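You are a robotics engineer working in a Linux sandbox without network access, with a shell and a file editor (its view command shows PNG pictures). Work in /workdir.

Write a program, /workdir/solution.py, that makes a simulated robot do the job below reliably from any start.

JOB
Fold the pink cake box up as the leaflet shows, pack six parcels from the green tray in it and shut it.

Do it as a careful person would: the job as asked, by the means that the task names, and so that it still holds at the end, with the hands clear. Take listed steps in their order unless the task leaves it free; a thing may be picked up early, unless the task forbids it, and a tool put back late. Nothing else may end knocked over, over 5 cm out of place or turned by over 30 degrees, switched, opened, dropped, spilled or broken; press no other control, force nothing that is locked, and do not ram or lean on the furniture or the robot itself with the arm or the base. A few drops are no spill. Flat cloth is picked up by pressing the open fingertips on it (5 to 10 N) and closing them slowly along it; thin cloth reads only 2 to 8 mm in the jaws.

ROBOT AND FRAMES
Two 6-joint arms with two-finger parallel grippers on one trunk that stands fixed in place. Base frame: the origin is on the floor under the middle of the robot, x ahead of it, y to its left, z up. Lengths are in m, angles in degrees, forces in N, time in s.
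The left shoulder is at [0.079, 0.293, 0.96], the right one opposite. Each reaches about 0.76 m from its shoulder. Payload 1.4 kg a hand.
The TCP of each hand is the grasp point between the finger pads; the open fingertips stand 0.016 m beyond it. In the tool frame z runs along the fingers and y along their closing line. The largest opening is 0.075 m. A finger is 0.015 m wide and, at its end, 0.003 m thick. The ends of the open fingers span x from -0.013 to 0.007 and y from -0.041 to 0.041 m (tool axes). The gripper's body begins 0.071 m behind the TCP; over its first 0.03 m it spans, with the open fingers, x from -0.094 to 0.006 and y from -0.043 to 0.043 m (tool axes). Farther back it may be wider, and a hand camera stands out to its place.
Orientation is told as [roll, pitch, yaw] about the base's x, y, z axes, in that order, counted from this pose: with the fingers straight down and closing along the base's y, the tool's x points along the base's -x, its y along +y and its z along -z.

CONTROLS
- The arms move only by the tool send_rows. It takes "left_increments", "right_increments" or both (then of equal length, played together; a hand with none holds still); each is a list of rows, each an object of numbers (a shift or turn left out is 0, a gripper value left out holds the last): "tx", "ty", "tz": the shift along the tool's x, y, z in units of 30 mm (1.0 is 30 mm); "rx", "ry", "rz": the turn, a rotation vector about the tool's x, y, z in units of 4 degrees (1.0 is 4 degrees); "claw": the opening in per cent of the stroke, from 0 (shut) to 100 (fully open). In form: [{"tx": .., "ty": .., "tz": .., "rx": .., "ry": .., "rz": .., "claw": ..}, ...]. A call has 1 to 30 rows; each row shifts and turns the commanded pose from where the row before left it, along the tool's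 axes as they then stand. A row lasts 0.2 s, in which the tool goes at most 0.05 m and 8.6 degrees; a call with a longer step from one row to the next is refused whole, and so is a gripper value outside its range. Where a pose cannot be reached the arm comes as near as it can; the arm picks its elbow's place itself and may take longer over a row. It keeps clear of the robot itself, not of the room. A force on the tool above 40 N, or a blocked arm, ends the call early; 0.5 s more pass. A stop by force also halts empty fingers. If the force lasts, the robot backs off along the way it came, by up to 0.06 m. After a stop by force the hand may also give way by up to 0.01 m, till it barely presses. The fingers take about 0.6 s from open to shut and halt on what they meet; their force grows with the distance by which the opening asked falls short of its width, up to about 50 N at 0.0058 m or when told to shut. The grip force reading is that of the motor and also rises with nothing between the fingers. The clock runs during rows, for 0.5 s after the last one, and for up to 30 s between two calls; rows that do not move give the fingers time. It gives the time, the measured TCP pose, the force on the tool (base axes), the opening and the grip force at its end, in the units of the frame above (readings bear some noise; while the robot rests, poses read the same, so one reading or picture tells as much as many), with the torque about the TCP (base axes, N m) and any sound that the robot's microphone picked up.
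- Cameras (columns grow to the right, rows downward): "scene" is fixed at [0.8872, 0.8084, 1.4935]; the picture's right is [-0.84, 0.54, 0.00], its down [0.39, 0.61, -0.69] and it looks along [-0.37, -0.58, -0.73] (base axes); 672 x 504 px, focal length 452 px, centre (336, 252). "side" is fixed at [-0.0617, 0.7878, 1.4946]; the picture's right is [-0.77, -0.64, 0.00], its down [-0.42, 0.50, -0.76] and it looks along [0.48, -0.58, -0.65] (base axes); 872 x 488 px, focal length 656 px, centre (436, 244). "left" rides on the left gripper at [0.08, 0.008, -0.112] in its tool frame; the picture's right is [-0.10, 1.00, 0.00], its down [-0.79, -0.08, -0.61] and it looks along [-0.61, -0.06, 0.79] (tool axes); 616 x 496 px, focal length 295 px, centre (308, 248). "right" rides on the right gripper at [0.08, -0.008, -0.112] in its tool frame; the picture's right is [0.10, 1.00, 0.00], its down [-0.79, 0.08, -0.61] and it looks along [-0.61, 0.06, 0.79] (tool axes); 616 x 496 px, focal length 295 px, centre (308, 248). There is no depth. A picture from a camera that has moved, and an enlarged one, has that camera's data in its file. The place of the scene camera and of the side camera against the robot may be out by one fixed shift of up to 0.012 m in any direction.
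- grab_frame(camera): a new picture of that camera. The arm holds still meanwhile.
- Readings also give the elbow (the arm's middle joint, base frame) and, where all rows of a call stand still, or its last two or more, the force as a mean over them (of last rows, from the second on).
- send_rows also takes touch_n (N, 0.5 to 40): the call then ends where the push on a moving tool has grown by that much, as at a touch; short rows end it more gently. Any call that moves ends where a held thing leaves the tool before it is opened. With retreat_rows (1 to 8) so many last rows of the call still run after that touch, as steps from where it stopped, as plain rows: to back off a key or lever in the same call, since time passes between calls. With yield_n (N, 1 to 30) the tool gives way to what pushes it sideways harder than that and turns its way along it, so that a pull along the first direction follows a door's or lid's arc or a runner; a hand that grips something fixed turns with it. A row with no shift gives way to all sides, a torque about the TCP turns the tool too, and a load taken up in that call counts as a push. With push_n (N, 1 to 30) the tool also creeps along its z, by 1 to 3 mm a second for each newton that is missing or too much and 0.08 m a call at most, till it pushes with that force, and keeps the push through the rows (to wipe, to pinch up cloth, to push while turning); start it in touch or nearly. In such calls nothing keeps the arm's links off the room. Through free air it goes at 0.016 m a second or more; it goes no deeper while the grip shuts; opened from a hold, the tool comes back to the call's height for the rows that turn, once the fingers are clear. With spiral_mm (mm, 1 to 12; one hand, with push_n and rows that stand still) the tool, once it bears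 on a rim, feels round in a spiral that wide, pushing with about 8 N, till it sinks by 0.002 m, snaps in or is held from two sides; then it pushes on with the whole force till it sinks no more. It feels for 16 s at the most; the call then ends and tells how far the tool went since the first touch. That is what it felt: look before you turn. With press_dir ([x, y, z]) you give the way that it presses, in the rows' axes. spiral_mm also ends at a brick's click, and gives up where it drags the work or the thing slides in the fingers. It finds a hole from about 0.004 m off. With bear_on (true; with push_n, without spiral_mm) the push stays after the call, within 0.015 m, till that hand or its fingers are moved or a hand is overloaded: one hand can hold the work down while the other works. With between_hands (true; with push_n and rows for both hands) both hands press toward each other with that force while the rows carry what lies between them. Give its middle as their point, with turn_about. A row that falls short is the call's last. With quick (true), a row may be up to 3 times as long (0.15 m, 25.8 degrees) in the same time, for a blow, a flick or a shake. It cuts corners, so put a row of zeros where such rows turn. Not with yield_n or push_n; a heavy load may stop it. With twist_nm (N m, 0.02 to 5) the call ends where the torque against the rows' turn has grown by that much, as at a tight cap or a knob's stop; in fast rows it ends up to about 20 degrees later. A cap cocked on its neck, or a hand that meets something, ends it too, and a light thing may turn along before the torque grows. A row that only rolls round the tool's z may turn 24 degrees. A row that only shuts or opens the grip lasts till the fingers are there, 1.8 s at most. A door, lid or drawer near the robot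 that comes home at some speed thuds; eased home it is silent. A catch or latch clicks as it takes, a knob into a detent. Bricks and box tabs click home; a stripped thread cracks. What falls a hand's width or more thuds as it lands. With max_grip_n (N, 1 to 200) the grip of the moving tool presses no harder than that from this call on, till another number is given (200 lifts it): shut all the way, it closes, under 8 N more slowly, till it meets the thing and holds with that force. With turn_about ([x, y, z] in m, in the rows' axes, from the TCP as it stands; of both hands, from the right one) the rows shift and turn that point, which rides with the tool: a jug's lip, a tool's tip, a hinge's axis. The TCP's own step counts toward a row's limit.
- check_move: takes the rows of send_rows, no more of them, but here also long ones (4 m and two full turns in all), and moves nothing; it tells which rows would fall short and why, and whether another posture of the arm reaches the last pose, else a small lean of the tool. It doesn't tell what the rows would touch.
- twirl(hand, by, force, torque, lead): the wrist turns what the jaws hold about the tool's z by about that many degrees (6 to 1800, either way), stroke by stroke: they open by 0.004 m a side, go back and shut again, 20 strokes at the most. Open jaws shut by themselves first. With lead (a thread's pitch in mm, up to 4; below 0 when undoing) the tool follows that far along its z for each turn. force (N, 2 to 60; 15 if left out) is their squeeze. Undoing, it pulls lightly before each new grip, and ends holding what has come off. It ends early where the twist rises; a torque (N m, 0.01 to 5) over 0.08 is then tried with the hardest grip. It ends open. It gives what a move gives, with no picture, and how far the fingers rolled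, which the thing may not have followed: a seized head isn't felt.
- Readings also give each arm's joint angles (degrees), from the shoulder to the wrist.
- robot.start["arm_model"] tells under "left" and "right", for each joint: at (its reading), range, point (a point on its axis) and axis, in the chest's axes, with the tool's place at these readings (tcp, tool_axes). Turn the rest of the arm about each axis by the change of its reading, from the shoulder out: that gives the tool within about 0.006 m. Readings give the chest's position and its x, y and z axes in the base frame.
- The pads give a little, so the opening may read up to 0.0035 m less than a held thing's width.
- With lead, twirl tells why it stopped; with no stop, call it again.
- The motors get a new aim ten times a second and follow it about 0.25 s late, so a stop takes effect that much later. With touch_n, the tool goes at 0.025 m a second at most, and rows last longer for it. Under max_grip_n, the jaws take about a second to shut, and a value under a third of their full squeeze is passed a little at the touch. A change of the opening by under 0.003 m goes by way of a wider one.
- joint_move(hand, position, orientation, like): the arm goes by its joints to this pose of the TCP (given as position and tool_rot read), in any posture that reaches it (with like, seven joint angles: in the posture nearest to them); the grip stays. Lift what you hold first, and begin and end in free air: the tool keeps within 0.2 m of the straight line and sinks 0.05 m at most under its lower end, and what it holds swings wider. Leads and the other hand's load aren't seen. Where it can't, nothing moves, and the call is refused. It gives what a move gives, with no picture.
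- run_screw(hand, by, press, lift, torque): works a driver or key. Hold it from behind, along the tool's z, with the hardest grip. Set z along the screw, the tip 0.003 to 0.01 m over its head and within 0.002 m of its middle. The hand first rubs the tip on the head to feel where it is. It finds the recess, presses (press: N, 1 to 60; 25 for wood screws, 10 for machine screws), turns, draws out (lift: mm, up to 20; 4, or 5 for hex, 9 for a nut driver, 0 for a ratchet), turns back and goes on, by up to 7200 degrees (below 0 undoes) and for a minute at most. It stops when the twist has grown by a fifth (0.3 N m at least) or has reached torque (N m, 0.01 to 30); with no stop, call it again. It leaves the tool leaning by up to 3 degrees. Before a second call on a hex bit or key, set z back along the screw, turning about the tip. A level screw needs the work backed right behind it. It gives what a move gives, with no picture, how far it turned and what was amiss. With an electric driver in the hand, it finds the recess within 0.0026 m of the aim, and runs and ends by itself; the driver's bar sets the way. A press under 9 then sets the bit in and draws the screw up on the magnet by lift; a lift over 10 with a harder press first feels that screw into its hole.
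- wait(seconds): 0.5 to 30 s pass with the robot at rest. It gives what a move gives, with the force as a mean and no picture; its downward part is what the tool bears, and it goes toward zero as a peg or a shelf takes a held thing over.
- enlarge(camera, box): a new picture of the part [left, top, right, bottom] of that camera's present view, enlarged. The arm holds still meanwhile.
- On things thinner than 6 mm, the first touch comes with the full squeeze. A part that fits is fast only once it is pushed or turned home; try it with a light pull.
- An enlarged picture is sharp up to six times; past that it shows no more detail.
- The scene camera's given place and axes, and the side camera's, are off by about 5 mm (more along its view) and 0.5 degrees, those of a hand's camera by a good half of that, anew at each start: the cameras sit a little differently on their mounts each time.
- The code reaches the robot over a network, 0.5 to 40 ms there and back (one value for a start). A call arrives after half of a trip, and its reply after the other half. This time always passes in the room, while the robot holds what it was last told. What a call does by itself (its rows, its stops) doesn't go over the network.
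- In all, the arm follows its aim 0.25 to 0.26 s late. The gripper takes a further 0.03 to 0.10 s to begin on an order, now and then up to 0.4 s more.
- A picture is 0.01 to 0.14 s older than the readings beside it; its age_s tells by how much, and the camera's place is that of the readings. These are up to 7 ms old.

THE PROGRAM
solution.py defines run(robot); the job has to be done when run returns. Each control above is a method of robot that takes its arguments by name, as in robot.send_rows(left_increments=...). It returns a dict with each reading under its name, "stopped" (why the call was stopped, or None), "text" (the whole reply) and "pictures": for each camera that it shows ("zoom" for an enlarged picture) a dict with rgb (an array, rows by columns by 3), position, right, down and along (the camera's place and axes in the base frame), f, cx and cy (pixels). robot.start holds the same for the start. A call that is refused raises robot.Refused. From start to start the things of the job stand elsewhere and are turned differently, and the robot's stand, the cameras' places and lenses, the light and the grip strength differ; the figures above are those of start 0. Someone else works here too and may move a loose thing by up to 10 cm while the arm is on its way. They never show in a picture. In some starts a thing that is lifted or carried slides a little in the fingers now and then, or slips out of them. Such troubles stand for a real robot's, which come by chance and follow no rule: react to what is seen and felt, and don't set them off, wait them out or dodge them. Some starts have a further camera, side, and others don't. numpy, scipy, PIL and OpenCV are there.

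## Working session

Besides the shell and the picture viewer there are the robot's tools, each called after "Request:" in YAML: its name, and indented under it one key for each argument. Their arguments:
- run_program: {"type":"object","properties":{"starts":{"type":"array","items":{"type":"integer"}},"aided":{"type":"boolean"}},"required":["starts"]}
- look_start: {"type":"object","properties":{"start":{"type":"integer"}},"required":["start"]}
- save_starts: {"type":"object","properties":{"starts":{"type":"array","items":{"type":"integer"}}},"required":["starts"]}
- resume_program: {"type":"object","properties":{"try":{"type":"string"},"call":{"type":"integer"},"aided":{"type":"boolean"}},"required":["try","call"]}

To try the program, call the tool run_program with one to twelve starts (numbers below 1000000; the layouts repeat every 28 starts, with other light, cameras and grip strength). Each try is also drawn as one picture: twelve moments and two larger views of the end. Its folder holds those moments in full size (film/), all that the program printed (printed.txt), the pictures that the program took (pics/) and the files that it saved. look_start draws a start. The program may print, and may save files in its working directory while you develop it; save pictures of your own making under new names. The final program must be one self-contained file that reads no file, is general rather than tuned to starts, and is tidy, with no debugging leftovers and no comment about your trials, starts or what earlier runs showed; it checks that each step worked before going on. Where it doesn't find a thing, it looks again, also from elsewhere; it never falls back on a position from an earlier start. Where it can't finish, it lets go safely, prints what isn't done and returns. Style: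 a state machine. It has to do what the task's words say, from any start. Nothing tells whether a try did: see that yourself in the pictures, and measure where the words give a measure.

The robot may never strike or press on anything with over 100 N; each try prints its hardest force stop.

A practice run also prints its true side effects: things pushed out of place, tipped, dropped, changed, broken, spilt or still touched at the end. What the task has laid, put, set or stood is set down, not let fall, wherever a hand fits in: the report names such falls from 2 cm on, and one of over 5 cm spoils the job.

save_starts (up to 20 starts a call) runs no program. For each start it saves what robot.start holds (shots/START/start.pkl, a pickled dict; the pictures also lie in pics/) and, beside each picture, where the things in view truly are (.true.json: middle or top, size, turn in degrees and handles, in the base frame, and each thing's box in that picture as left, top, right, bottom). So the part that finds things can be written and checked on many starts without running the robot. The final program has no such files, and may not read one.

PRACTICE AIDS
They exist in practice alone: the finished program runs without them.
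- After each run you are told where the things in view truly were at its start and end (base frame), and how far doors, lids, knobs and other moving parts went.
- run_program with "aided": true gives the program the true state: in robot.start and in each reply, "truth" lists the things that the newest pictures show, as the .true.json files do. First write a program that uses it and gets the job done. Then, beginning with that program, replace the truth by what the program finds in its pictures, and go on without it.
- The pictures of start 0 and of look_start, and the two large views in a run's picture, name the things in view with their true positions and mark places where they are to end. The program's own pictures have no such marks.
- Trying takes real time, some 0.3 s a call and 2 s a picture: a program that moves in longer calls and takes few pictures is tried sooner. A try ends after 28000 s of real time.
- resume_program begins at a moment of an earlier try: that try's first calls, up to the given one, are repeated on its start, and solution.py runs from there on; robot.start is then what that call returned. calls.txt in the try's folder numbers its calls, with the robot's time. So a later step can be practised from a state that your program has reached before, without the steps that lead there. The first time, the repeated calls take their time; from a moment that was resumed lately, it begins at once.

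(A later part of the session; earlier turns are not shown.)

```bash
cd /workdir && cat src/4_sight.py
```

```text
# ---------------------------------------------------------------- seeing
HINGES = [name for name in PANELS if name != 'floor']
# The state that the pictures keep up to date: errors of both arms and of the scene camera, the box's
# turn and place, the angles of its creases, and the play in the arm at the latest picture.
ERRORS = {'left': slice(0, 48), 'right': slice(48, 96)}
SCENE, BOX, CREASES, PLAY = slice(96, 102), slice(102, 108), slice(108, 122), slice(122, 128)
STATES = 128
OTHER = {'left': 'right', 'right': 'left'}


def sample(image, pixels):
    pixels = (np.atleast_3d(pixels) if pixels.ndim > 2 else pixels[None]).astype(np.float32) - 0.5
    return cv2.remap(image, pixels[..., 0], pixels[..., 1], cv2.INTER_LINEAR, borderMode=cv2.BORDER_REPLICATE)


class View:
    """A picture, and where its camera stood."""

    def __init__(self, world, camera, picture):
        self.world, self.arm = world, world.arms.get(camera)
        self.rgb, self.f = picture['rgb'], picture['f']
        self.centre = np.array([picture['cx'], picture['cy']])
        self.given = (np.array(picture['position']),
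                      nearest_rotation(np.column_stack([picture[k] for k in ('right', 'down', 'along')])))
        self.log = np.log(self.rgb.astype(np.float32) + 25)
        self.pinkness = np.clip(self.log[..., 2] - self.log[..., 1], -0.3, 0.08)
        self.locate()
        self.hidden = self.behind_robot()

    def locate(self):
        """Update the camera's true pose, and how it turns and shifts with the state."""
        state, slopes = self.world.state, np.zeros((6, STATES))
        if self.arm is None:
            self.axes, self.place = turn(state[SCENE][:3]) @ self.given[1], self.given[0] + state[SCENE][3:]
            slopes[:, SCENE] = np.eye(6)
        else:
            arm, first = self.arm, ERRORS[self.arm.name].start
            place, axes = arm.corrected(*self.given)
            tcp, tool, points, joint_axes, links = arm.true_chain(arm.joints)
            mount, play = arm.errors[MOUNT], state[PLAY]
            place, axes = place + tool @ mount[3:], turn(tool @ mount[:3]) @ axes
            self.place = tcp + turn(play[:3]) @ (place - tcp) + play[3:]
            self.axes = turn(play[:3]) @ axes
            for i, torque in enumerate(arm.weight_torques(arm.joints)):
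                k = first + 6 * i
                slopes[:3, k:k + 3] = slopes[3:, k + 3:k + 6] = links[i]
                slopes[3:, k:k + 3] = cross(links[i].T, place - points[i]).T
                slopes[:, first + SAG.start + i] = torque * np.r_[joint_axes[i], cross(joint_axes[i], place - points[i])]
            k = first + MOUNT.start
            slopes[:3, k:k + 3] = slopes[3:, k + 3:k + 6] = tool
            slopes[:, PLAY] = np.eye(6)
            slopes[3:, PLAY.start:PLAY.start + 3] = cross(np.eye(3), place - tcp).T
        self.slopes = slopes

    def depth(self, points):
        return (points - self.place) @ self.axes[:, 2]

    def project(self, points):
        seen = (points - self.place) @ self.axes
        return self.centre + self.f * seen[..., :2] / np.maximum(seen[..., 2:], 0.004)

    def on_level(self, pixels, height):
        """Where the rays of these pixels meet a level plane."""
        rays = np.concatenate([(pixels - self.centre) / self.f, np.ones_like(pixels[..., :1])], -1) @ self.axes.T
        return self.place + rays * (height - self.place[2]) / np.minimum(rays[..., 2:], -1e-3)

    def pixel_slopes(self, points, normals):
        """Pixels that the points move along the normals for each metre in the room."""
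        seen = (points - self.place) @ self.axes
        slope = np.column_stack([normals, -(normals * seen[:, :2]).sum(1) / seen[:, 2]]) * self.f / seen[:, 2:]
        return slope @ self.axes.T

    def behind_robot(self):
        mask = np.zeros(self.rgb.shape[:2], np.uint8)
        for arm in self.world.arms.values():
            for body in arm.bodies()[:4 if arm is self.arm else None]:
                if (self.depth(body) > 0.02).all() or arm is self.arm:
                    corners = np.clip(self.project(body), -5000, 5000).astype(np.int32)
                    cv2.fillConvexPoly(mask, cv2.convexHull(corners), 1)
        return cv2.dilate(mask, np.ones((13, 13))) > 0

    def shows(self, points):
        """Which of the points lie in the picture and not behind the robot."""
        pixels, (height, width) = self.project(points), self.hidden.shape
        shown = (self.depth(points) > 0.03) & (pixels > 3).all(1) & (pixels < [width - 3, height - 3]).all(1)
        shown[shown] = ~self.hidden[pixels[shown, 1].astype(int), pixels[shown, 0].astype(int)]
        return shown


class World:
    """What is known of the arms' errors and of the box; every picture refines it (a Kalman filter)."""

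    def __init__(self, start):
        self.state, self.cover = np.zeros(STATES), np.zeros((STATES, STATES))
        self.arms = {name: Arm(name, start, self.state[part]) for name, part in ERRORS.items()}
        for name, part in ERRORS.items():
            self.cover[part, part] = self.arms[name].error_spread()
        self.doubt(SCENE, [np.radians(0.6)] * 3 + [0.01] * 3)
        self.doubt(BOX, [1e-3] * 3 + [1e-4] * 3)
        self.doubt(CREASES, [0.3] * len(HINGES))
        self.state[BOX.stop - 1] = TABLE + CARD / 2
        self.blocks = {}

    def doubt(self, part, spread):
        self.cover[part, part] += np.diag(np.square(spread))

    def box_may_move(self, distance, degrees):
        self.doubt(BOX, [0, 0, np.radians(degrees), distance, distance, 0])

    def expect(self, hinge, angle, spread):
        k = CREASES.start + HINGES.index(hinge)
        self.state[k], self.cover[k], self.cover[:, k] = angle, 0, 0
        self.cover[k, k] = spread ** 2

    @property
    def angles(self):
        return dict(zip(HINGES, self.state[CREASES]))

    @property
    def box_axes(self):
        tilt_x, tilt_y, yaw = self.state[BOX][:3]
        return turn([tilt_x, tilt_y, 0]) @ turn([0, 0, yaw])

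    @property
    def box_place(self):
        return self.state[BOX][3:].copy()

    def in_room(self, points):
        return self.box_place + np.asarray(points) @ self.box_axes.T

    def in_box(self, points):
        return (np.asarray(points) - self.box_place) @ self.box_axes

    def frames(self, angles=None):
        axes, place = self.box_axes, self.box_place
        return {name: (axes @ fold, place + axes @ shift)
                for name, (fold, shift) in panel_frames(angles or self.angles).items()}

    def gaps(self, points, ignore=(), angles=None):
        """How far the points are from the table and the things on it."""
        gaps = points[..., 2] - TABLE - CARD
        for name, (fold, shift) in self.frames(angles).items():
            outline = PANELS[name][3]
            if name not in ignore and (outline @ fold[2, :2]).max() + shift[2] > TABLE + 0.006:
                low, high = np.r_[outline.min(0), -CARD / 2], np.r_[outline.max(0), CARD / 2]
                gaps = np.minimum(gaps, gap_to_block((points - shift) @ fold, low, high))
        for place, axes, half in self.blocks.values():
            gaps = np.minimum(gaps, gap_to_block((points - place) @ axes, -half, half))
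        return gaps

    def room_for(self, hand, tcps, tools, opening, ignore=(), angles=None, other=None, berth=0.008):
        """For each pose of a hand, the room that it has to spare; below 0 it comes too near to something.

        The other arm is given a berth. It counts where it stands, unless blocks are given in its stead.
        """
        skin, needed = hand_skin(opening)
        points = tcps[:, None] + skin @ np.swapaxes(tools, 1, 2)
        spare = (self.gaps(points, ignore, angles) - needed).min(1)
        other = self.arms[OTHER[hand]].blocks() if other is None else other
        if other:
            spine = np.array([self.arms[hand].spine(joints) for joints in self.arms[hand].reach(tcps, tools)[0]])
            points, needed = np.hstack([points, spine]), np.r_[needed, [LINK] * spine.shape[1]] + berth
            low, high = points.min((0, 1)), points.max((0, 1))
            for place, axes, half in other:
                if gap_to_block(place, low, high) < np.linalg.norm(half) + 0.08:
                    spare = np.minimum(spare, (gap_to_block((points - place) @ axes, -half, half) - needed).min(1))
        return spare

    def edges(self, view, frames, which=slice(None)):
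        """Edge points on the card's face toward the camera: place, pixel, pixel normal, and whether seen."""
        owner = EDGE_OWNER[which]
        folds, shifts = (np.array(v)[owner] for v in zip(*frames.values()))
        points = np.einsum('nij,nj->ni', folds, EDGE_PLACE[which]) + shifts
        outward, face = np.einsum('nij,nj->ni', folds, EDGE_NORMAL[which]), folds[:, :, 2]
        rays = view.place - points
        facing = (rays * face).sum(1) / np.linalg.norm(rays, axis=1)
        points = points + face * np.sign(facing)[:, None] * CARD / 2
        pixels = view.project(points)
        along = view.project(points + 1e-4 * cross(face, outward)) - pixels
        normals = along[:, ::-1] * [1, -1] / (np.linalg.norm(along, axis=1, keepdims=True) + 1e-12)
        normals *= np.sign((normals * (view.project(points + 1e-4 * outward) - pixels)).sum(1))[:, None]
        seen = view.shows(points) & (np.abs(facing) > 0.1)
        for index, (name, (fold, shift)) in enumerate(frames.items()):
            eye, ends = (view.place - shift) @ fold, (points - shift) @ fold
            through = seen & (owner != index) & (ends[:, 2] * eye[2] < 0)
            share = ends[through, 2:] / (ends[through, 2:] - eye[2])
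            seen[through] = ~inside(PANELS[name][3], ends[through] + share * (eye - ends[through]))
        return points, pixels, normals, seen

    def edge_slopes(self, view, frames, points, normals, owner):
        """How far the edge points move along their pixel normals with each part of the state."""
        pull = view.pixel_slopes(points, normals)
        slopes = -np.hstack([cross(points - view.place, pull), pull]) @ view.slopes
        slopes[:, BOX] = np.hstack([cross(points - self.box_place, pull), pull])
        for index, name in enumerate(PANELS):
            mine = owner == index
            while PANELS[name][0] and mine.any():
                (fold, shift), (parent, hinge, out, _) = frames[name], PANELS[name]
                motion = cross(fold @ cross(out, UP), points[mine] - fold @ hinge - shift)
                slopes[mine, CREASES.start + HINGES.index(name)] = np.radians((motion * pull[mine]).sum(1))
                name = parent
        return slopes

    def fresh_play(self):
        self.state[PLAY], self.cover[PLAY], self.cover[:, PLAY] = 0, 0, 0
        self.doubt(PLAY, [np.radians(0.12)] * 3 + [0.0004] * 3)

    def fit_box(self, view, reaches=(12, 12, 8, 8, 5, 5, 3, 3, 3)):
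        """Lay the model's edges on those in the picture. Returns the share found and the number looked for."""
        self.fresh_play()
        before, known = self.state.copy(), np.linalg.inv(self.cover)
        pinkness = cv2.GaussianBlur(view.pinkness, (0, 0), 2)
        blue = cv2.GaussianBlur(view.log[..., 2], (0, 0), 0.7)
        for reach in reaches:
            view.locate()
            frames = self.frames()
            points, pixels, normals, seen = self.edges(view, frames)
            if seen.sum() < 20:
                self.state[:] = before
                return 0., 0
            image, clear = (pinkness, 0.02) if reach > 6 else (blue, 0.05)
            offsets, strengths = find_steps(image, pixels[seen], normals[seen], reach)
            slopes = self.edge_slopes(view, frames, points[seen], normals[seen], EDGE_OWNER[seen])
            trust, step = np.clip(strengths / clear, 0, 1), np.zeros(STATES)
            for _ in range(5):
                misses = offsets - slopes @ step
                weights = trust / (1 + (4 * misses / reach) ** 2) ** 2 / (reach / 2.5) ** 2
                information = known + slopes.T @ (slopes * weights[:, None])
                step = np.linalg.solve(information, slopes.T @ (weights * offsets) - known @ (self.state - before))
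            self.state += step
        self.cover = np.linalg.inv(information)
        self.cover = (self.cover + self.cover.T) / 2
        view.locate()
        return np.mean((np.abs(misses) < 1.2) & (trust > 0.5)), seen.sum()

    def search_box(self, view, distance, degrees, loose):
        """Try places and turns of the box, then angles of the loose creases, for the best match with the picture."""
        cardness = cv2.GaussianBlur(view.pinkness / 0.15 + view.log[..., 2] / 0.6, (0, 0), 1.3)

        def match(pixels, normals):
            contrast = sample(cardness, pixels - 3 * normals) - sample(cardness, pixels + 3 * normals)
            return (np.clip(contrast, -0.3, 1) - 0.25).sum(-1)

        moved = np.isin(EDGE_OWNER, [list(PANELS).index(name) for name in carried_by(loose)])
        points, _, normals, seen = self.edges(view, self.frames(), ~moved)
        if distance and seen.sum() > 20:
            points, normals = (v[seen][::1 + seen.sum() // 150] for v in (points, normals))
            steps, middle, best = np.arange(-distance, distance + 1e-4, 0.002), points.mean(0), (-np.inf,)
            shifts = np.stack(np.meshgrid(steps, steps, [0.]), -1).reshape(-1, 3)
            for yaw in np.arange(-degrees, degrees + 0.1):
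                turned = middle + (points - middle) @ about(UP, yaw).T
                scores = (match(view.project(turned + shifts[:, None]), normals)
                          - 5 * np.linalg.norm(shifts, axis=1) / distance - 5 * abs(yaw) / degrees)
                if scores.max() > best[0]:
                    best = scores.max(), shifts[scores.argmax()], yaw
            self.state[BOX][3:] = middle + about(UP, best[2]) @ (self.box_place - middle) + best[1]
            self.state[BOX][2] += np.radians(best[2])
            self.box_may_move(0.004, 1.5)
        for hinge, (least, most) in loose.items():
            mine = np.isin(EDGE_OWNER, [list(PANELS).index(name) for name in carried_by([hinge])])

            def score(angle):
                _, pixels, normals, seen = self.edges(view, self.frames({**self.angles, hinge: angle}), mine)
                return match(pixels[seen], normals[seen])[0] if seen.any() else -5.

            self.expect(hinge, max(np.arange(least, most + 0.1, 2), key=score), 4)

    def aim_roughly(self, view, degrees):
        """Turn a camera of uncertain aim till the card's outline falls on pink."""
        pinkness = cv2.GaussianBlur(view.pinkness, (0, 0), 2.5)
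        _, pixels, normals, seen = self.edges(view, self.frames())
        rays = np.column_stack([(pixels[seen] - view.centre) / view.f, np.ones(seen.sum())])
        steps = np.radians(np.arange(-degrees, degrees + 0.1))

        def score(change):
            turned = rays @ turn(change)
            moved = view.centre + view.f * turned[:, :2] / turned[:, 2:]
            return (sample(pinkness, moved - 4 * normals[seen]) - sample(pinkness, moved + 4 * normals[seen])).sum()

        if seen.sum() > 20:
            best = max(((a, b, c) for a in steps for b in steps for c in np.radians([-3, 0, 3])), key=score)
            self.measure(view.slopes[:3], view.axes @ best, np.radians(1.5))
            view.locate()

    def measure(self, slopes, misses, spread):
        gain = self.cover @ slopes.T @ np.linalg.inv(slopes @ self.cover @ slopes.T + spread ** 2 * np.eye(len(misses)))
        self.state += gain @ misses
        self.cover = self.cover - gain @ slopes @ self.cover

    def fit_fingertips(self, view):
        """Find the open fingertips in a hand's own picture: they tell how its camera is mounted."""
        arm, found = view.arm, 0
        grey = cv2.GaussianBlur(view.log.mean(2), (0, 0), 0.8)
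        for side in (1, -1):
            self.fresh_play()
            view.locate()
            tcp, tool = arm.pose
            corners = (mm((5, 7.2, -10), (5, 2.7, 15), (5, 2, 16), (5, 0.4, 16), (4, 0, 16), (-6, 0, 16), (-18, 0, 3))
                       + [0, arm.opening / 2, 0]) * [1, side, 1]
            pixels = view.project(tcp + corners @ tool.T)
            line = np.vstack([np.linspace(a, b, n + 2)[1:-1] for a, b, n in zip(pixels, pixels[1:], (10, 2, 4, 2, 6, 4))])
            normals = np.vstack([[unit([(b - a)[1], (a - b)[0]])] * n
                                 for a, b, n in zip(pixels, pixels[1:], (10, 2, 4, 2, 6, 4))]) * -side
            shift = np.zeros(2)
            for reach, pitch in ((24, 1), (1.5, 0.125)):
                shifts = shift + np.stack(np.meshgrid(*[np.arange(-reach, reach + 0.01, pitch)] * 2), -1).reshape(-1, 2)
                moved = line + shifts[:, None]
                contrast = sample(grey, moved + normals) - sample(grey, moved - normals)
                score = np.minimum(contrast, 0.25 if pitch == 1 else 9).mean(1)
                shift = shifts[score.argmax()]
            if np.percentile(contrast[score.argmax()], 15) > 0.15:
                apex = np.repeat([tcp + tool @ corners[2]], 2, 0)
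                pull = view.pixel_slopes(apex, np.eye(2))
                slopes, k = np.zeros((2, STATES)), ERRORS[arm.name].start + MOUNT.start
                slopes[:, k:k + 6] = -np.hstack([cross(apex - view.place, pull) @ tool, pull @ tool])
                self.measure(slopes, shift, 0.5)
                found += 1
        view.locate()
        return found


def gap_to_block(points, low, high):
    beyond = np.maximum(low - points, points - high)
    return np.linalg.norm(np.maximum(beyond, 0), axis=-1) + np.minimum(beyond.max(-1), 0)


def find_steps(image, pixels, normals, reach):
    """Along each normal, how far off the image falls most steeply, and by how much."""
    steps = np.arange(-reach, reach + 0.1, 0.5)
    profile = sample(image, pixels[:, None] + steps[:, None] * normals[:, None])
    falls, steps = profile[:, :-2] - profile[:, 2:], steps[1:-1]
    best = np.clip((falls * np.exp(-0.5 * (steps / reach) ** 2)).argmax(1), 1, len(steps) - 2)
    left, middle, right = (falls[np.arange(len(best)), best + k] for k in (-1, 0, 1))
    between = np.clip(0.5 * (left - right) / np.minimum(left - 2 * middle + right, -1e-9), -1, 1)
    return steps[best] + 0.5 * between, middle


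def table_grid(pitch):
    """Points of a map of the table, rows along x and columns along y."""
    x, y = np.meshgrid(np.arange(0.0, 0.96, pitch), np.arange(-0.7, 0.85, pitch), indexing='ij')
    return np.stack([x, y, np.full_like(x, TABLE + CARD)], -1)


def find_blank(views, pitch=0.005):
    """Place, turn and quality of the flat blank's best match in a map of what is pink."""
    grid = table_grid(pitch)
    votes = np.zeros(grid.shape[:2], np.float32)
    for view in views:
        red, green, blue = np.moveaxis(sample(view.log, view.project(grid)), -1, 0)
        pink = np.minimum((blue - green + 0.08) / 0.1, (red - green - 0.05) / 0.1)
        pink = np.where(green > np.log(262), (blue - green + 0.05) / 0.05, pink)
        votes += np.clip(pink, -1, 1) * view.shows(grid.reshape(-1, 3)).reshape(votes.shape)
    votes, half, best = np.clip(votes, -1, 1), int(0.37 / pitch), (-np.inf,)
    padded = np.pad(votes, half)
    for yaw in range(0, 360, 3):
        shape = np.zeros((2 * half + 1,) * 2, np.uint8)
        for *_, outline in PANELS.values():
            corners = outline @ about(UP, yaw)[:2, :2].T / pitch + half
            cv2.fillPoly(shape, [np.round(corners[:, ::-1] * 16).astype(np.int32)], 1, shift=4)
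        stencil = 2 * shape.astype(np.float32) - cv2.dilate(shape, np.ones((9, 9)))
        scores = cv2.matchTemplate(padded, stencil, cv2.TM_CCORR) / np.abs(stencil).sum()
        if scores.max() > best[0]:
            best = scores.max(), grid[np.unravel_index(scores.argmax(), scores.shape)], yaw
    return best[1], (best[2] + 180) % 360 - 180, best[0]
```

```bash
cd /workdir && cat src/6_motion.py; cat dev/dev.py dev/common.py build.py b p
```

```text
# ---------------------------------------------------------------- moving
def between(start, end, share):
    (p0, r0), (p1, r1) = start, end
    return p0 + share * (p1 - p0), r0 @ turn(share * turn_vector(r0.T @ r1))


def pose_gap(start, end):
    return np.linalg.norm(end[0] - start[0]), np.degrees(np.linalg.norm(turn_vector(start[1].T @ end[1])))


def held(values, k):
    return values[min(k, len(values) - 1)]


def raised(pose, height):
    return pose[0] + height * UP, pose[1]


class Mover:
    """Takes true poses of the hands and turns them into rows."""

    def __init__(self, robot, world):
        self.robot, self.world, self.arms = robot, world, world.arms
        self.aims = {name: arm.joints.copy() for name, arm in self.arms.items()}
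        self.trims = {name: np.zeros(3) for name in self.arms}
        self.reply, self.adrift = robot.start, set()

    def call(self, control, **arguments):
        reply = getattr(self.robot, control)(**arguments)
        if 'left_position' in reply:
            self.reply = reply
            for arm in self.arms.values():
                arm.read(reply)
        return reply

    def rest(self, seconds=0.5):
        self.call('wait', seconds=seconds)

    def view(self, camera):
        return View(self.world, camera, self.call('grab_frame', camera=camera)['pictures'][camera])

    def squeeze(self, name):
        return self.reply[name + '_finger_force']

    def aim(self, name):
        """The true pose that the hand was last sent to."""
        return self.arms[name].true_chain(self.aims[name])[:2]

    def resume_from_reading(self, name):
        arm = self.arms[name]
        arm.command, self.aims[name], self.trims[name] = arm.reading, arm.joints.copy(), np.zeros(3)

    def realign(self, name):
        """After a row that fell short, the commanded pose is unknown; a move by the joints sets it afresh."""
        self.resume_from_reading(name)
        command, reply = self.arms[name].command, self.reply
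        try:
            self.call('joint_move', hand=name, position=reply[name + '_position'],
                      orientation=reply[name + '_tool_rot'], like=reply[name + '_joint angles'])
        except self.robot.Refused:
            self.adrift.add(name)
            return
        self.arms[name].command = command
        self.adrift.discard(name)

    def along_lines(self, name, poses, speed=0.1, seed=None):
        """Joint angles for each row of a way along straight lines through the poses."""
        arm, joints = self.arms[name], self.aims[name] if seed is None else seed
        way, start = [], arm.true_chain(joints)[:2]
        for end in poses:
            distance, degrees = pose_gap(start, end)
            count = max(1, int(np.ceil(max(distance / (0.2 * speed), degrees / min(7., 100 * speed)) - 0.05)))
            for share in np.arange(1, count + 1) / count:
                last, joints = joints, arm.solve(*between(start, end, share), joints)
                if joints is None or np.abs(joints - last).max() > 0.6:
                    raise Trouble(f'the {name} hand cannot reach {np.round(end[0], 3)}')
                way.append(joints)
            start = end
        return way

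    def along_joints(self, name, start, end):
        chain, way = self.arms[name].chain, [start]
        for share in np.linspace(0, 1, 121)[1:]:
            joints = start + share * (end - start)
            distance, degrees = pose_gap(chain(way[-1])[:2], chain(joints)[:2])
            if distance > 0.036 or degrees > 6 or share == 1:
                way.append(joints)
        return way[1:]

    def rows_to(self, name, joints, claw):
        """The row that takes the commanded pose to these joint angles."""
        arm, self.aims[name] = self.arms[name], joints
        (p0, r0), (p1, r1) = arm.command, arm.chain(joints)[:2]
        distance, degrees = pose_gap((p0, r0), (p1 + self.trims[name], r1))
        p1, r1 = arm.command = between((p0, r0), (p1 + self.trims[name], r1), 1 / max(1, distance / 0.049, degrees / 8.5))
        values = np.r_[(p1 - p0) @ r0 / 0.03, np.degrees(turn_vector(r0.T @ r1)) / 4]
        row = dict(zip(('tx', 'ty', 'tz', 'rx', 'ry', 'rz'), map(float, values)))
        if claw is not None:
            row['claw'] = float(np.clip(100 * claw / STROKE, 0, 100))
        return row

    def play(self, ways, claws=None, carrying=False, **options):
        """Send the hands along their ways of joint angles together. Returns why they were stopped, if so.

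        Card that gives way between the jaws is reported as a lost load; unless a load is carried, the rows go on.
        """
        length, done = max(map(len, ways.values())), 0
        claws = {name: np.atleast_1d(claw) for name, claw in (claws or {}).items()}
        while done < length:
            rows = {name + '_increments': [self.rows_to(name, held(way, k), held(claws.get(name, [None]), k))
                                           for k in range(done, min(done + 30, length))] for name, way in ways.items()}
            reply = self.call('send_rows', **rows, **options)
            if reply['stopped']:
                ways = {**{name: [aim] for name, aim in self.aims.items()}, **ways}
                for name in self.arms:
                    self.resume_from_reading(name)
                row = re.search(r'row (\d+)', reply['stopped'])
                if carrying or not row or 'left the tool' not in reply['stopped']:
                    return reply['stopped']
                done += max(int(row[1]) - 1, 1)
                continue
            for name in ways:
                distance, degrees = pose_gap(self.arms[name].command, self.arms[name].reading)
                if 'out of reach' in reply['text'] or distance > 0.09 or degrees > 28:
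                    self.realign(name)
                    return 'the arm did not follow'
            done += 30
        return None

    def line(self, name, poses, speed=0.1, opening=None, **options):
        claws = None if opening is None else {name: opening}
        return self.play({name: self.along_lines(name, poses, speed)}, claws, **options)

    def grip(self, name, opening, **options):
        return self.play({name: [self.aims[name]]}, {name: opening}, **options)

    def way_through(self, name, poses, pushes=None):
        """A row for each pose; a push is a force and the point of the tool that is to give it."""
        arm, joints, way = self.arms[name], self.aims[name], []
        for k, pose in enumerate(poses):
            joints = arm.solve(*pose, joints)
            if joints is None:
                raise Trouble(f'the {name} hand cannot reach {np.round(pose[0], 3)}')
            way.append(arm.pushing(joints, *held(pushes, k)) if pushes else joints)
        return way

    def follow(self, name, poses, openings=None, pushes=None, **options):
        claws = None if openings is None else {name: openings}
        return self.play({name: self.way_through(name, poses, pushes)}, claws, **options)

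    def way_to(self, name, pose, opening):
        """Up, over by the joints, and down to the pose; no higher than it needs to be."""
        arm, goal = self.arms[name], self.arms[name].solve(*pose)
        if goal is None:
            raise Trouble(f'the {name} hand cannot reach {np.round(pose[0], 3)}')
        margin = min(0.02, 0.003 + 0.15 * pose_gap(self.aim(name), pose)[0] + 0.02 * np.abs(goal - self.aims[name]).max())
        for height in (0, 0.08, 0.12, 0.17, 0.23, 0.3):
            up, down = self.way_up(name, self.aims[name], height), self.way_up(name, goal, height)
            over = self.along_joints(name, up[-1], down[-1])
            tcps, tools = map(np.array, zip(*(arm.true_chain(joints)[:2] for joints in [up[-1]] + over)))
            if self.world.room_for(name, tcps, tools, max(opening, arm.opening)).min() > margin:
                break
        return up[1:] + over + down[-2::-1]

    def way_up(self, name, joints, height):
        arm, way = self.arms[name], [joints]
        tcp, tool = arm.true_chain(joints)[:2]
        rise = TABLE + height - tcp[2]
        for lift in np.linspace(0, rise, int(np.ceil(max(rise, 0) / 0.025)) + 1)[1:]:
            higher = arm.solve(tcp + lift * UP, tool, way[-1], np.array([3, 3, 20, 3, 3, 3]))
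            way.append(way[-1] + [0, -0.06, 0, 0, 0, 0] if higher is None else higher)
        return way

    def travel(self, name, pose, opening=None, **options):
        if name in self.adrift:
            self.realign(name)
        way = self.way_to(name, pose, self.arms[name].opening if opening is None else opening)
        if opening is None:
            return self.play({name: way + way[-1:]}, **options)
        return self.play({name: way + way[-1:]}, {name: opening}, max_grip_n=200)

    def settle(self, name, pose, within=0.0008, tries=4):
        """Make up for friction and sag till the free hand truly stands at the pose."""
        arm = self.arms[name]
        for _ in range(tries):
            miss = pose[0] - arm.pose[0]
            if np.linalg.norm(miss) < within:
                break
            self.trims[name] = self.trims[name] + 0.8 * np.clip(self.aim(name)[0] - arm.pose[0], -0.01, 0.01)
            self.line(name, [pose, pose])
        return np.linalg.norm(pose[0] - arm.pose[0])


TIP = mm(0, 0, 16)


def stances(lean=(0, 0), spread=(0, 12, 24, 36), headings=range(-180, 180, 20)):
    """Ways to hold a hand, each with its departure from the wanted lean (degrees toward x and y)."""
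    for size in spread:
        for direction in range(0, 360, 45 if size else 360):
            x, y = np.add(lean, size * ray(direction))
            for heading in headings:
                yield size, turn(np.radians([y, -x, 0])) @ about(UP, heading) @ FINGERS_DOWN


def handiest(world, hand, motions, opening, room=0.012, **scene):
    """Of these motions (cost, TCPs, tool axes and whatever else), the one that suits the arm best, or None."""
    arm, motions = world.arms[hand], list(motions)
    costs, tcps, tools = (np.array(column) for column in list(zip(*motions))[:3])
    joints, slack = arm.reach(tcps, tools)
    slack = np.where(np.abs(np.diff(joints, axis=1, prepend=joints[:, :1])).max((1, 2)) < 1.5, slack.min(1), -1)
    worths = np.minimum(slack, 22) - costs - 1.5 * np.abs(joints[:, 0] - arm.joints).max(1)
    best, chosen = -np.inf, None
    for k in np.argsort(-worths):
        if worths[k] <= best:
            break
        if slack[k] > 4:
            spare = world.room_for(hand, tcps[k], tools[k], opening, **scene).min()
            if spare > 0 and (worth := worths[k] - 1500 * max(room - spare, 0)) > best:
                best, chosen = worth, motions[k]
    return chosen

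# ======== dev only
import pickle, base64, zlib
np.set_printoptions(suppress=True,linewidth=200,precision=2)
LOG=[]
def print(*a): LOG.append(' '.join(map(str,a)))
def save(n,im): cv2.imwrite(n,im[...,::-1])
class Spy:
    def __init__(s,robot,n=0): s._r=robot; s.n=n; s.start=robot.start; s.Refused=robot.Refused; s.log=[]; s.truth=None
    def __getattr__(s,k):
        f=getattr(s._r,k)
        def g(**a):
            r=f(**a); s.n+=1
            s.log.append((s.n,k,{x:y for x,y in a.items()},{x:y for x,y in r.items() if x not in('pictures',)}))
            if r.get('truth'): s.truth=r['truth']
            if r.get('stopped'): print('  STOP',s.n,r['stopped'][:90])
            for l in r['text'].split('\n'):
                if not l.startswith(('stop','left_','right_','chest','time','taken','stops')) and 'joints allow' not in l and 'times; it' not in l: print('  >',s.n,l[:200])
            return r
        return g
def tang(spy):
    return ' '.join('%s=%.1f'%(''.join(w[0] for w in t['name'].split()[3:]),t['now']) for t in spy.truth or [] if 'now' in t and abs(t['now'])>0.5)+' | '+str([(t['centre'],t['yaw'],t['tilt']) for t in spy.truth or [] if t['name']=='pink cake box'])
SHOTS=[]
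def snap(m,tag,at=(0,0,0.03),half=0.2,hand=None):
    w=m.world; c=SCENECAM[0]; d=w.in_room(at)-c['position']; z=d@c['along']
    u,v=c['cx']+c['f']*(d@c['right'])/z,c['cy']+c['f']*(d@c['down'])/z; r=c['f']*half/z
    im=m.robot.enlarge(camera='scene',box=[float(x) for x in(u-r,v-.75*r,u+r,v+.75*r)])['pictures']['zoom']['rgb'].copy()
    cv2.putText(im,f'{m.robot.n} {tag}',(5,25),0,0.8,(255,255,0),2); SHOTS.append(im)
    print(m.robot.n,tag,tang(m.robot))
    if hand: SHOTS.append(m.robot.grab_frame(camera=hand)['pictures'][hand]['rgb'])
def show(m,h,tag=''):
    w=m.world; a=w.arms[h]; p,R=a.pose; c,C=m.aim(h)
    print('  ',m.robot.n,h[0],tag,'tip',(w.in_box(p+R@[0,0,.016])*1e3+[0,0,1.5]).round(1),'err',((p-c)@w.box_axes*1e3).round(1),np.degrees(turn_vector(R@C.T)@w.box_axes).round(1),'F',(a.force@w.box_axes).round(1),'w',a.opening,m.reply[h+'_finger_force'])
def tips(m,h,tag=''):
    w=m.world; a=w.arms[h]; p,R=a.pose
    print('  ',m.robot.n,h[0],tag,*[(w.in_box(p+R@[0,s*a.opening/2,.016])*1e3+[0,0,1.5]).round(1) for s in(1,-1)],'F',(a.force@w.box_axes).round(1),'w',a.opening,m.reply[h+'_finger_force'])
def grid(ims,n=3,size=(480,360)):
    ims=[cv2.resize(i,size,interpolation=cv2.INTER_AREA) for i in ims]; ims+= [ims[0]*0]*(-len(ims)%n)
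    return np.vstack([np.hstack(ims[i:i+n]) for i in range(0,len(ims),n)])
SCENECAM=[]; CHECKS={}
def checkpoint(m,tag,extra=None):
    w=m.world
    CHECKS[tag]=pickle.dumps(dict(n=m.robot.n,start={k:v for k,v in START[0].items() if k not in('pictures','truth')},cam=SCENECAM[0],state=w.state,cover=w.cover,blocks=w.blocks,aims=m.aims,trims=m.trims,cmd={h:a.command for h,a in w.arms.items()},reply={k:v for k,v in m.reply.items() if k not in('pictures','truth')},extra=extra))
    print('CHECK',tag,m.robot.n)
START=[]
def begin(robot):
    if RESUME:
        d=pickle.loads(zlib.decompress(base64.b64decode(RESUME))); spy=Spy(robot,d['n']); START.append(d['start']); SCENECAM.append(d['cam'])
        w=World(d['start']); w.state[:]=d['state']; w.cover=d['cover']; w.blocks=d.get('blocks',{}); m=Mover(spy,w); m.aims=d['aims']; m.trims=d['trims']; m.reply=d['reply']
        for h,a in w.arms.items(): a.read(d['reply']); a.command=d['cmd'][h]
        return m,d['extra']
    spy=Spy(robot); START.append(robot.start); SCENECAM.append({k:v for k,v in robot.start['pictures']['scene'].items() if k!='rgb'})
    return Mover(spy,World(robot.start)),None
def finish(m):
    for k in range(0,len(SHOTS),9): save(f'shots{k//9}.png',grid(SHOTS[k:k+9]))
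    pickle.dump(CHECKS,open('checks.pkl','wb')); pickle.dump(m.robot.log,open('log.pkl','wb'))
    open('log.txt','w').write('\n'.join(LOG)+'\n')
def run(robot):
    m,extra=begin(robot)
    try: experiment(m,extra)
    except Exception:
        import traceback; print('\n'.join(l[:150] for l in traceback.format_exc().split('\n')[-9:] if '^^' not in l))
    finally: finish(m)
import time

SHORT={'near':'left side','far':'right side','near wing':'left lid wing','far wing':'right lid wing','rim':'wall top','inner':'inner wall','front':'front wall','back':'back wall','near front ear':'left front ear','far front ear':'right front ear','near back ear':'left back ear','far back ear':'right back ear','lid':'box lid','tuck':'tuck'}
def now(m,part):
    r=[t['now'] for t in m.robot.truth or [] if t['name'].endswith(SHORT.get(part,part))]
    return r[0] if r else None
def boxtruth(m): return [(t['centre'][:2],t['yaw']) for t in m.robot.truth or [] if t['name']=='pink cake box']
def trace(m,c,tag=''):
    h=c.hand; a=m.arms[h]; p,R=a.pose
    T=[(p+R@c.inner_tip(k*a.opening)-c.origin)*1e3 for k in(1,-1)]
    print('  ',m.robot.n,h[0],tag,'A',*[np.array([t@c.out,t[2]]).round(1) for t in T],'t %.0f'%np.degrees(np.arctan2(R[:,2]@c.out,-R[2,2])),'F',np.array([a.force@c.out,a.force[2]]).round(),'w',a.opening,m.reply[h+'_finger_force'],'=',now(m,c.hinge),*([now(m,k) for k in ('inner','front','rim')] if c.hinge in('rim','front','inner') else []))
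def hp(w,tip,heading,lean=(0,0),at=(0,0)):
    """tip: mm box frame (z over table); lean: fingers point toward +x,+y by degrees; at: tool x,y of ref point (mm)"""
    R=about(UP,np.degrees(w.state[BOX][2]))@turn(np.radians([lean[1],-lean[0],0]))@about(UP,heading)@FINGERS_DOWN
    p=w.in_room(mm(tip[0],tip[1],0)); p[2]=TABLE+tip[2]/1000
    return p-R@mm(at[0],at[1],16),R
def park(m,h):
    s=1 if h=='left' else -1
    m.travel(h,(np.array([0.28,s*0.42,0.93]),about(UP,s*25)@FINGERS_DOWN))
LOOKS=[]
def keep(m,h,pic,**k):
    w=m.world; LOOKS.append(dict(n=m.robot.n,cam=h,pic=pic,state=w.state.copy(),cover=w.cover.astype('f4'),reply={k:v for k,v in m.reply.items() if k not in('pictures','truth')},truth=m.robot.truth,**k))
    pickle.dump(({k:v for k,v in START[0].items() if k not in('pictures','truth')},LOOKS),open('looks.pkl','wb'))
def picture(m,h,**k):
    pic=m.call('grab_frame',camera=h)['pictures'][h]; keep(m,h,pic,**k); return View(m.world,h,pic)
def look(m,h,loose={},d=0.02):
    w=m.world; v=picture(m,h,loose=loose,d=d); w.search_box(v,d,4,loose); f=w.fit_box(v,(8,5,5,3,3,3))
    print(m.robot.n,'fit %.2f %d'%f,(w.box_place[:2]*1e3).round(1),'%.1f'%np.degrees(w.state[BOX][2]),boxtruth(m),{k:(round(float(w.angles[k]),1),now(m,k)) for k in loose})
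    return f
def drag(m,h,dx,dy,at=(0,0)):
    w=m.world; p=hp(w,(*at,3),0,(0,0)); m.travel(h,raised(p,.01),0.); push=[(-UP*6,mm(0,0,16))]
    m.follow(h,[p]*3,None,push); d=np.array([dx,dy,0]); n=int(np.linalg.norm(d)/.008)+1
    m.follow(h,[(p[0]+d*k/n,p[1]) for k in range(1,n+1)],None,[(-UP*6+3*unit(d),mm(0,0,16))]); got=m.arms[h].pose[0]-p[0]
    m.follow(h,[m.arms[h].pose]*2+[raised(m.arms[h].pose,z) for z in(.01,.04,.08,.1,.1,.1)]); w.state[BOX][3:5]+=got[:2]; print('dragged',got*1e3); look(m,h,d=.03)
def look_at(m,c,a):
    for u in ((-.14,-.12,-.1,-.08) if a<8 else (-.01,0.01,-.03) if a<36 else (-.07,-.05,-.09)):
        p=c.pose([u,.085],10,0)
        if m.arms['left'].reach(*p)[1]>3: m.travel('left',p,0.); break
    m.rest()
def fold(m,hinge,rest,tries=6):
    w=m.world; goal=fold_for(rest)
    for k in range(tries):
        a=w.angles[hinge]
        if a>rest-4: return True
        c=nip(m,hinge,goal)
        look_at(m,c,a)
        for e in carried_by([hinge])-{hinge}: w.expect(e,w.angles[e],4)
        look(m,'left',{hinge:(max(a-6,0),30 if a<8 else 65 if a<36 else 110)}); SHOTS.append(LOOKS[-1]['pic']['rgb'])
        if a>36 and w.angles[hinge]>72: goal+=0.8*(rest-w.angles[hinge])/.648
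#!/usr/bin/env python3
"""build.py [experiment.py [run_dir checkpoint]]"""
import sys,glob,pickle,base64,zlib
s=''.join(open(f).read() for f in sorted(glob.glob('/workdir/src/*.py')))
if len(sys.argv)>1:
    res=''
    if len(sys.argv)>2:
        b=pickle.load(open(f'/workdir/runs/{sys.argv[2]}/checks.pkl','rb'))[sys.argv[3]]; res=base64.b64encode(zlib.compress(b)).decode(); print('resume call',pickle.loads(b)['n'])
    s+=open('/workdir/dev/dev.py').read()+open(sys.argv[1]).read()+f'\nRESUME="{res}"\n'
compile(s,'s','exec'); open('/workdir/solution.py','w').write(s)
#!/bin/bash
cd /workdir; cat dev/common.py dev/$1.py > dev/x.py; ./build.py dev/x.py $2 $3
#!/bin/bash
d=$(ls -d /workdir/runs/* | tail -1); [ -n "$1" ] && d=$(ls -d /workdir/runs/$1* | tail -1); echo $d; cat $d/log.txt | cut -c1-${W:-200}; rm -f /workdir/pics/shots*; cp $d/shots*.png /workdir/pics/ 2>/dev/null
```

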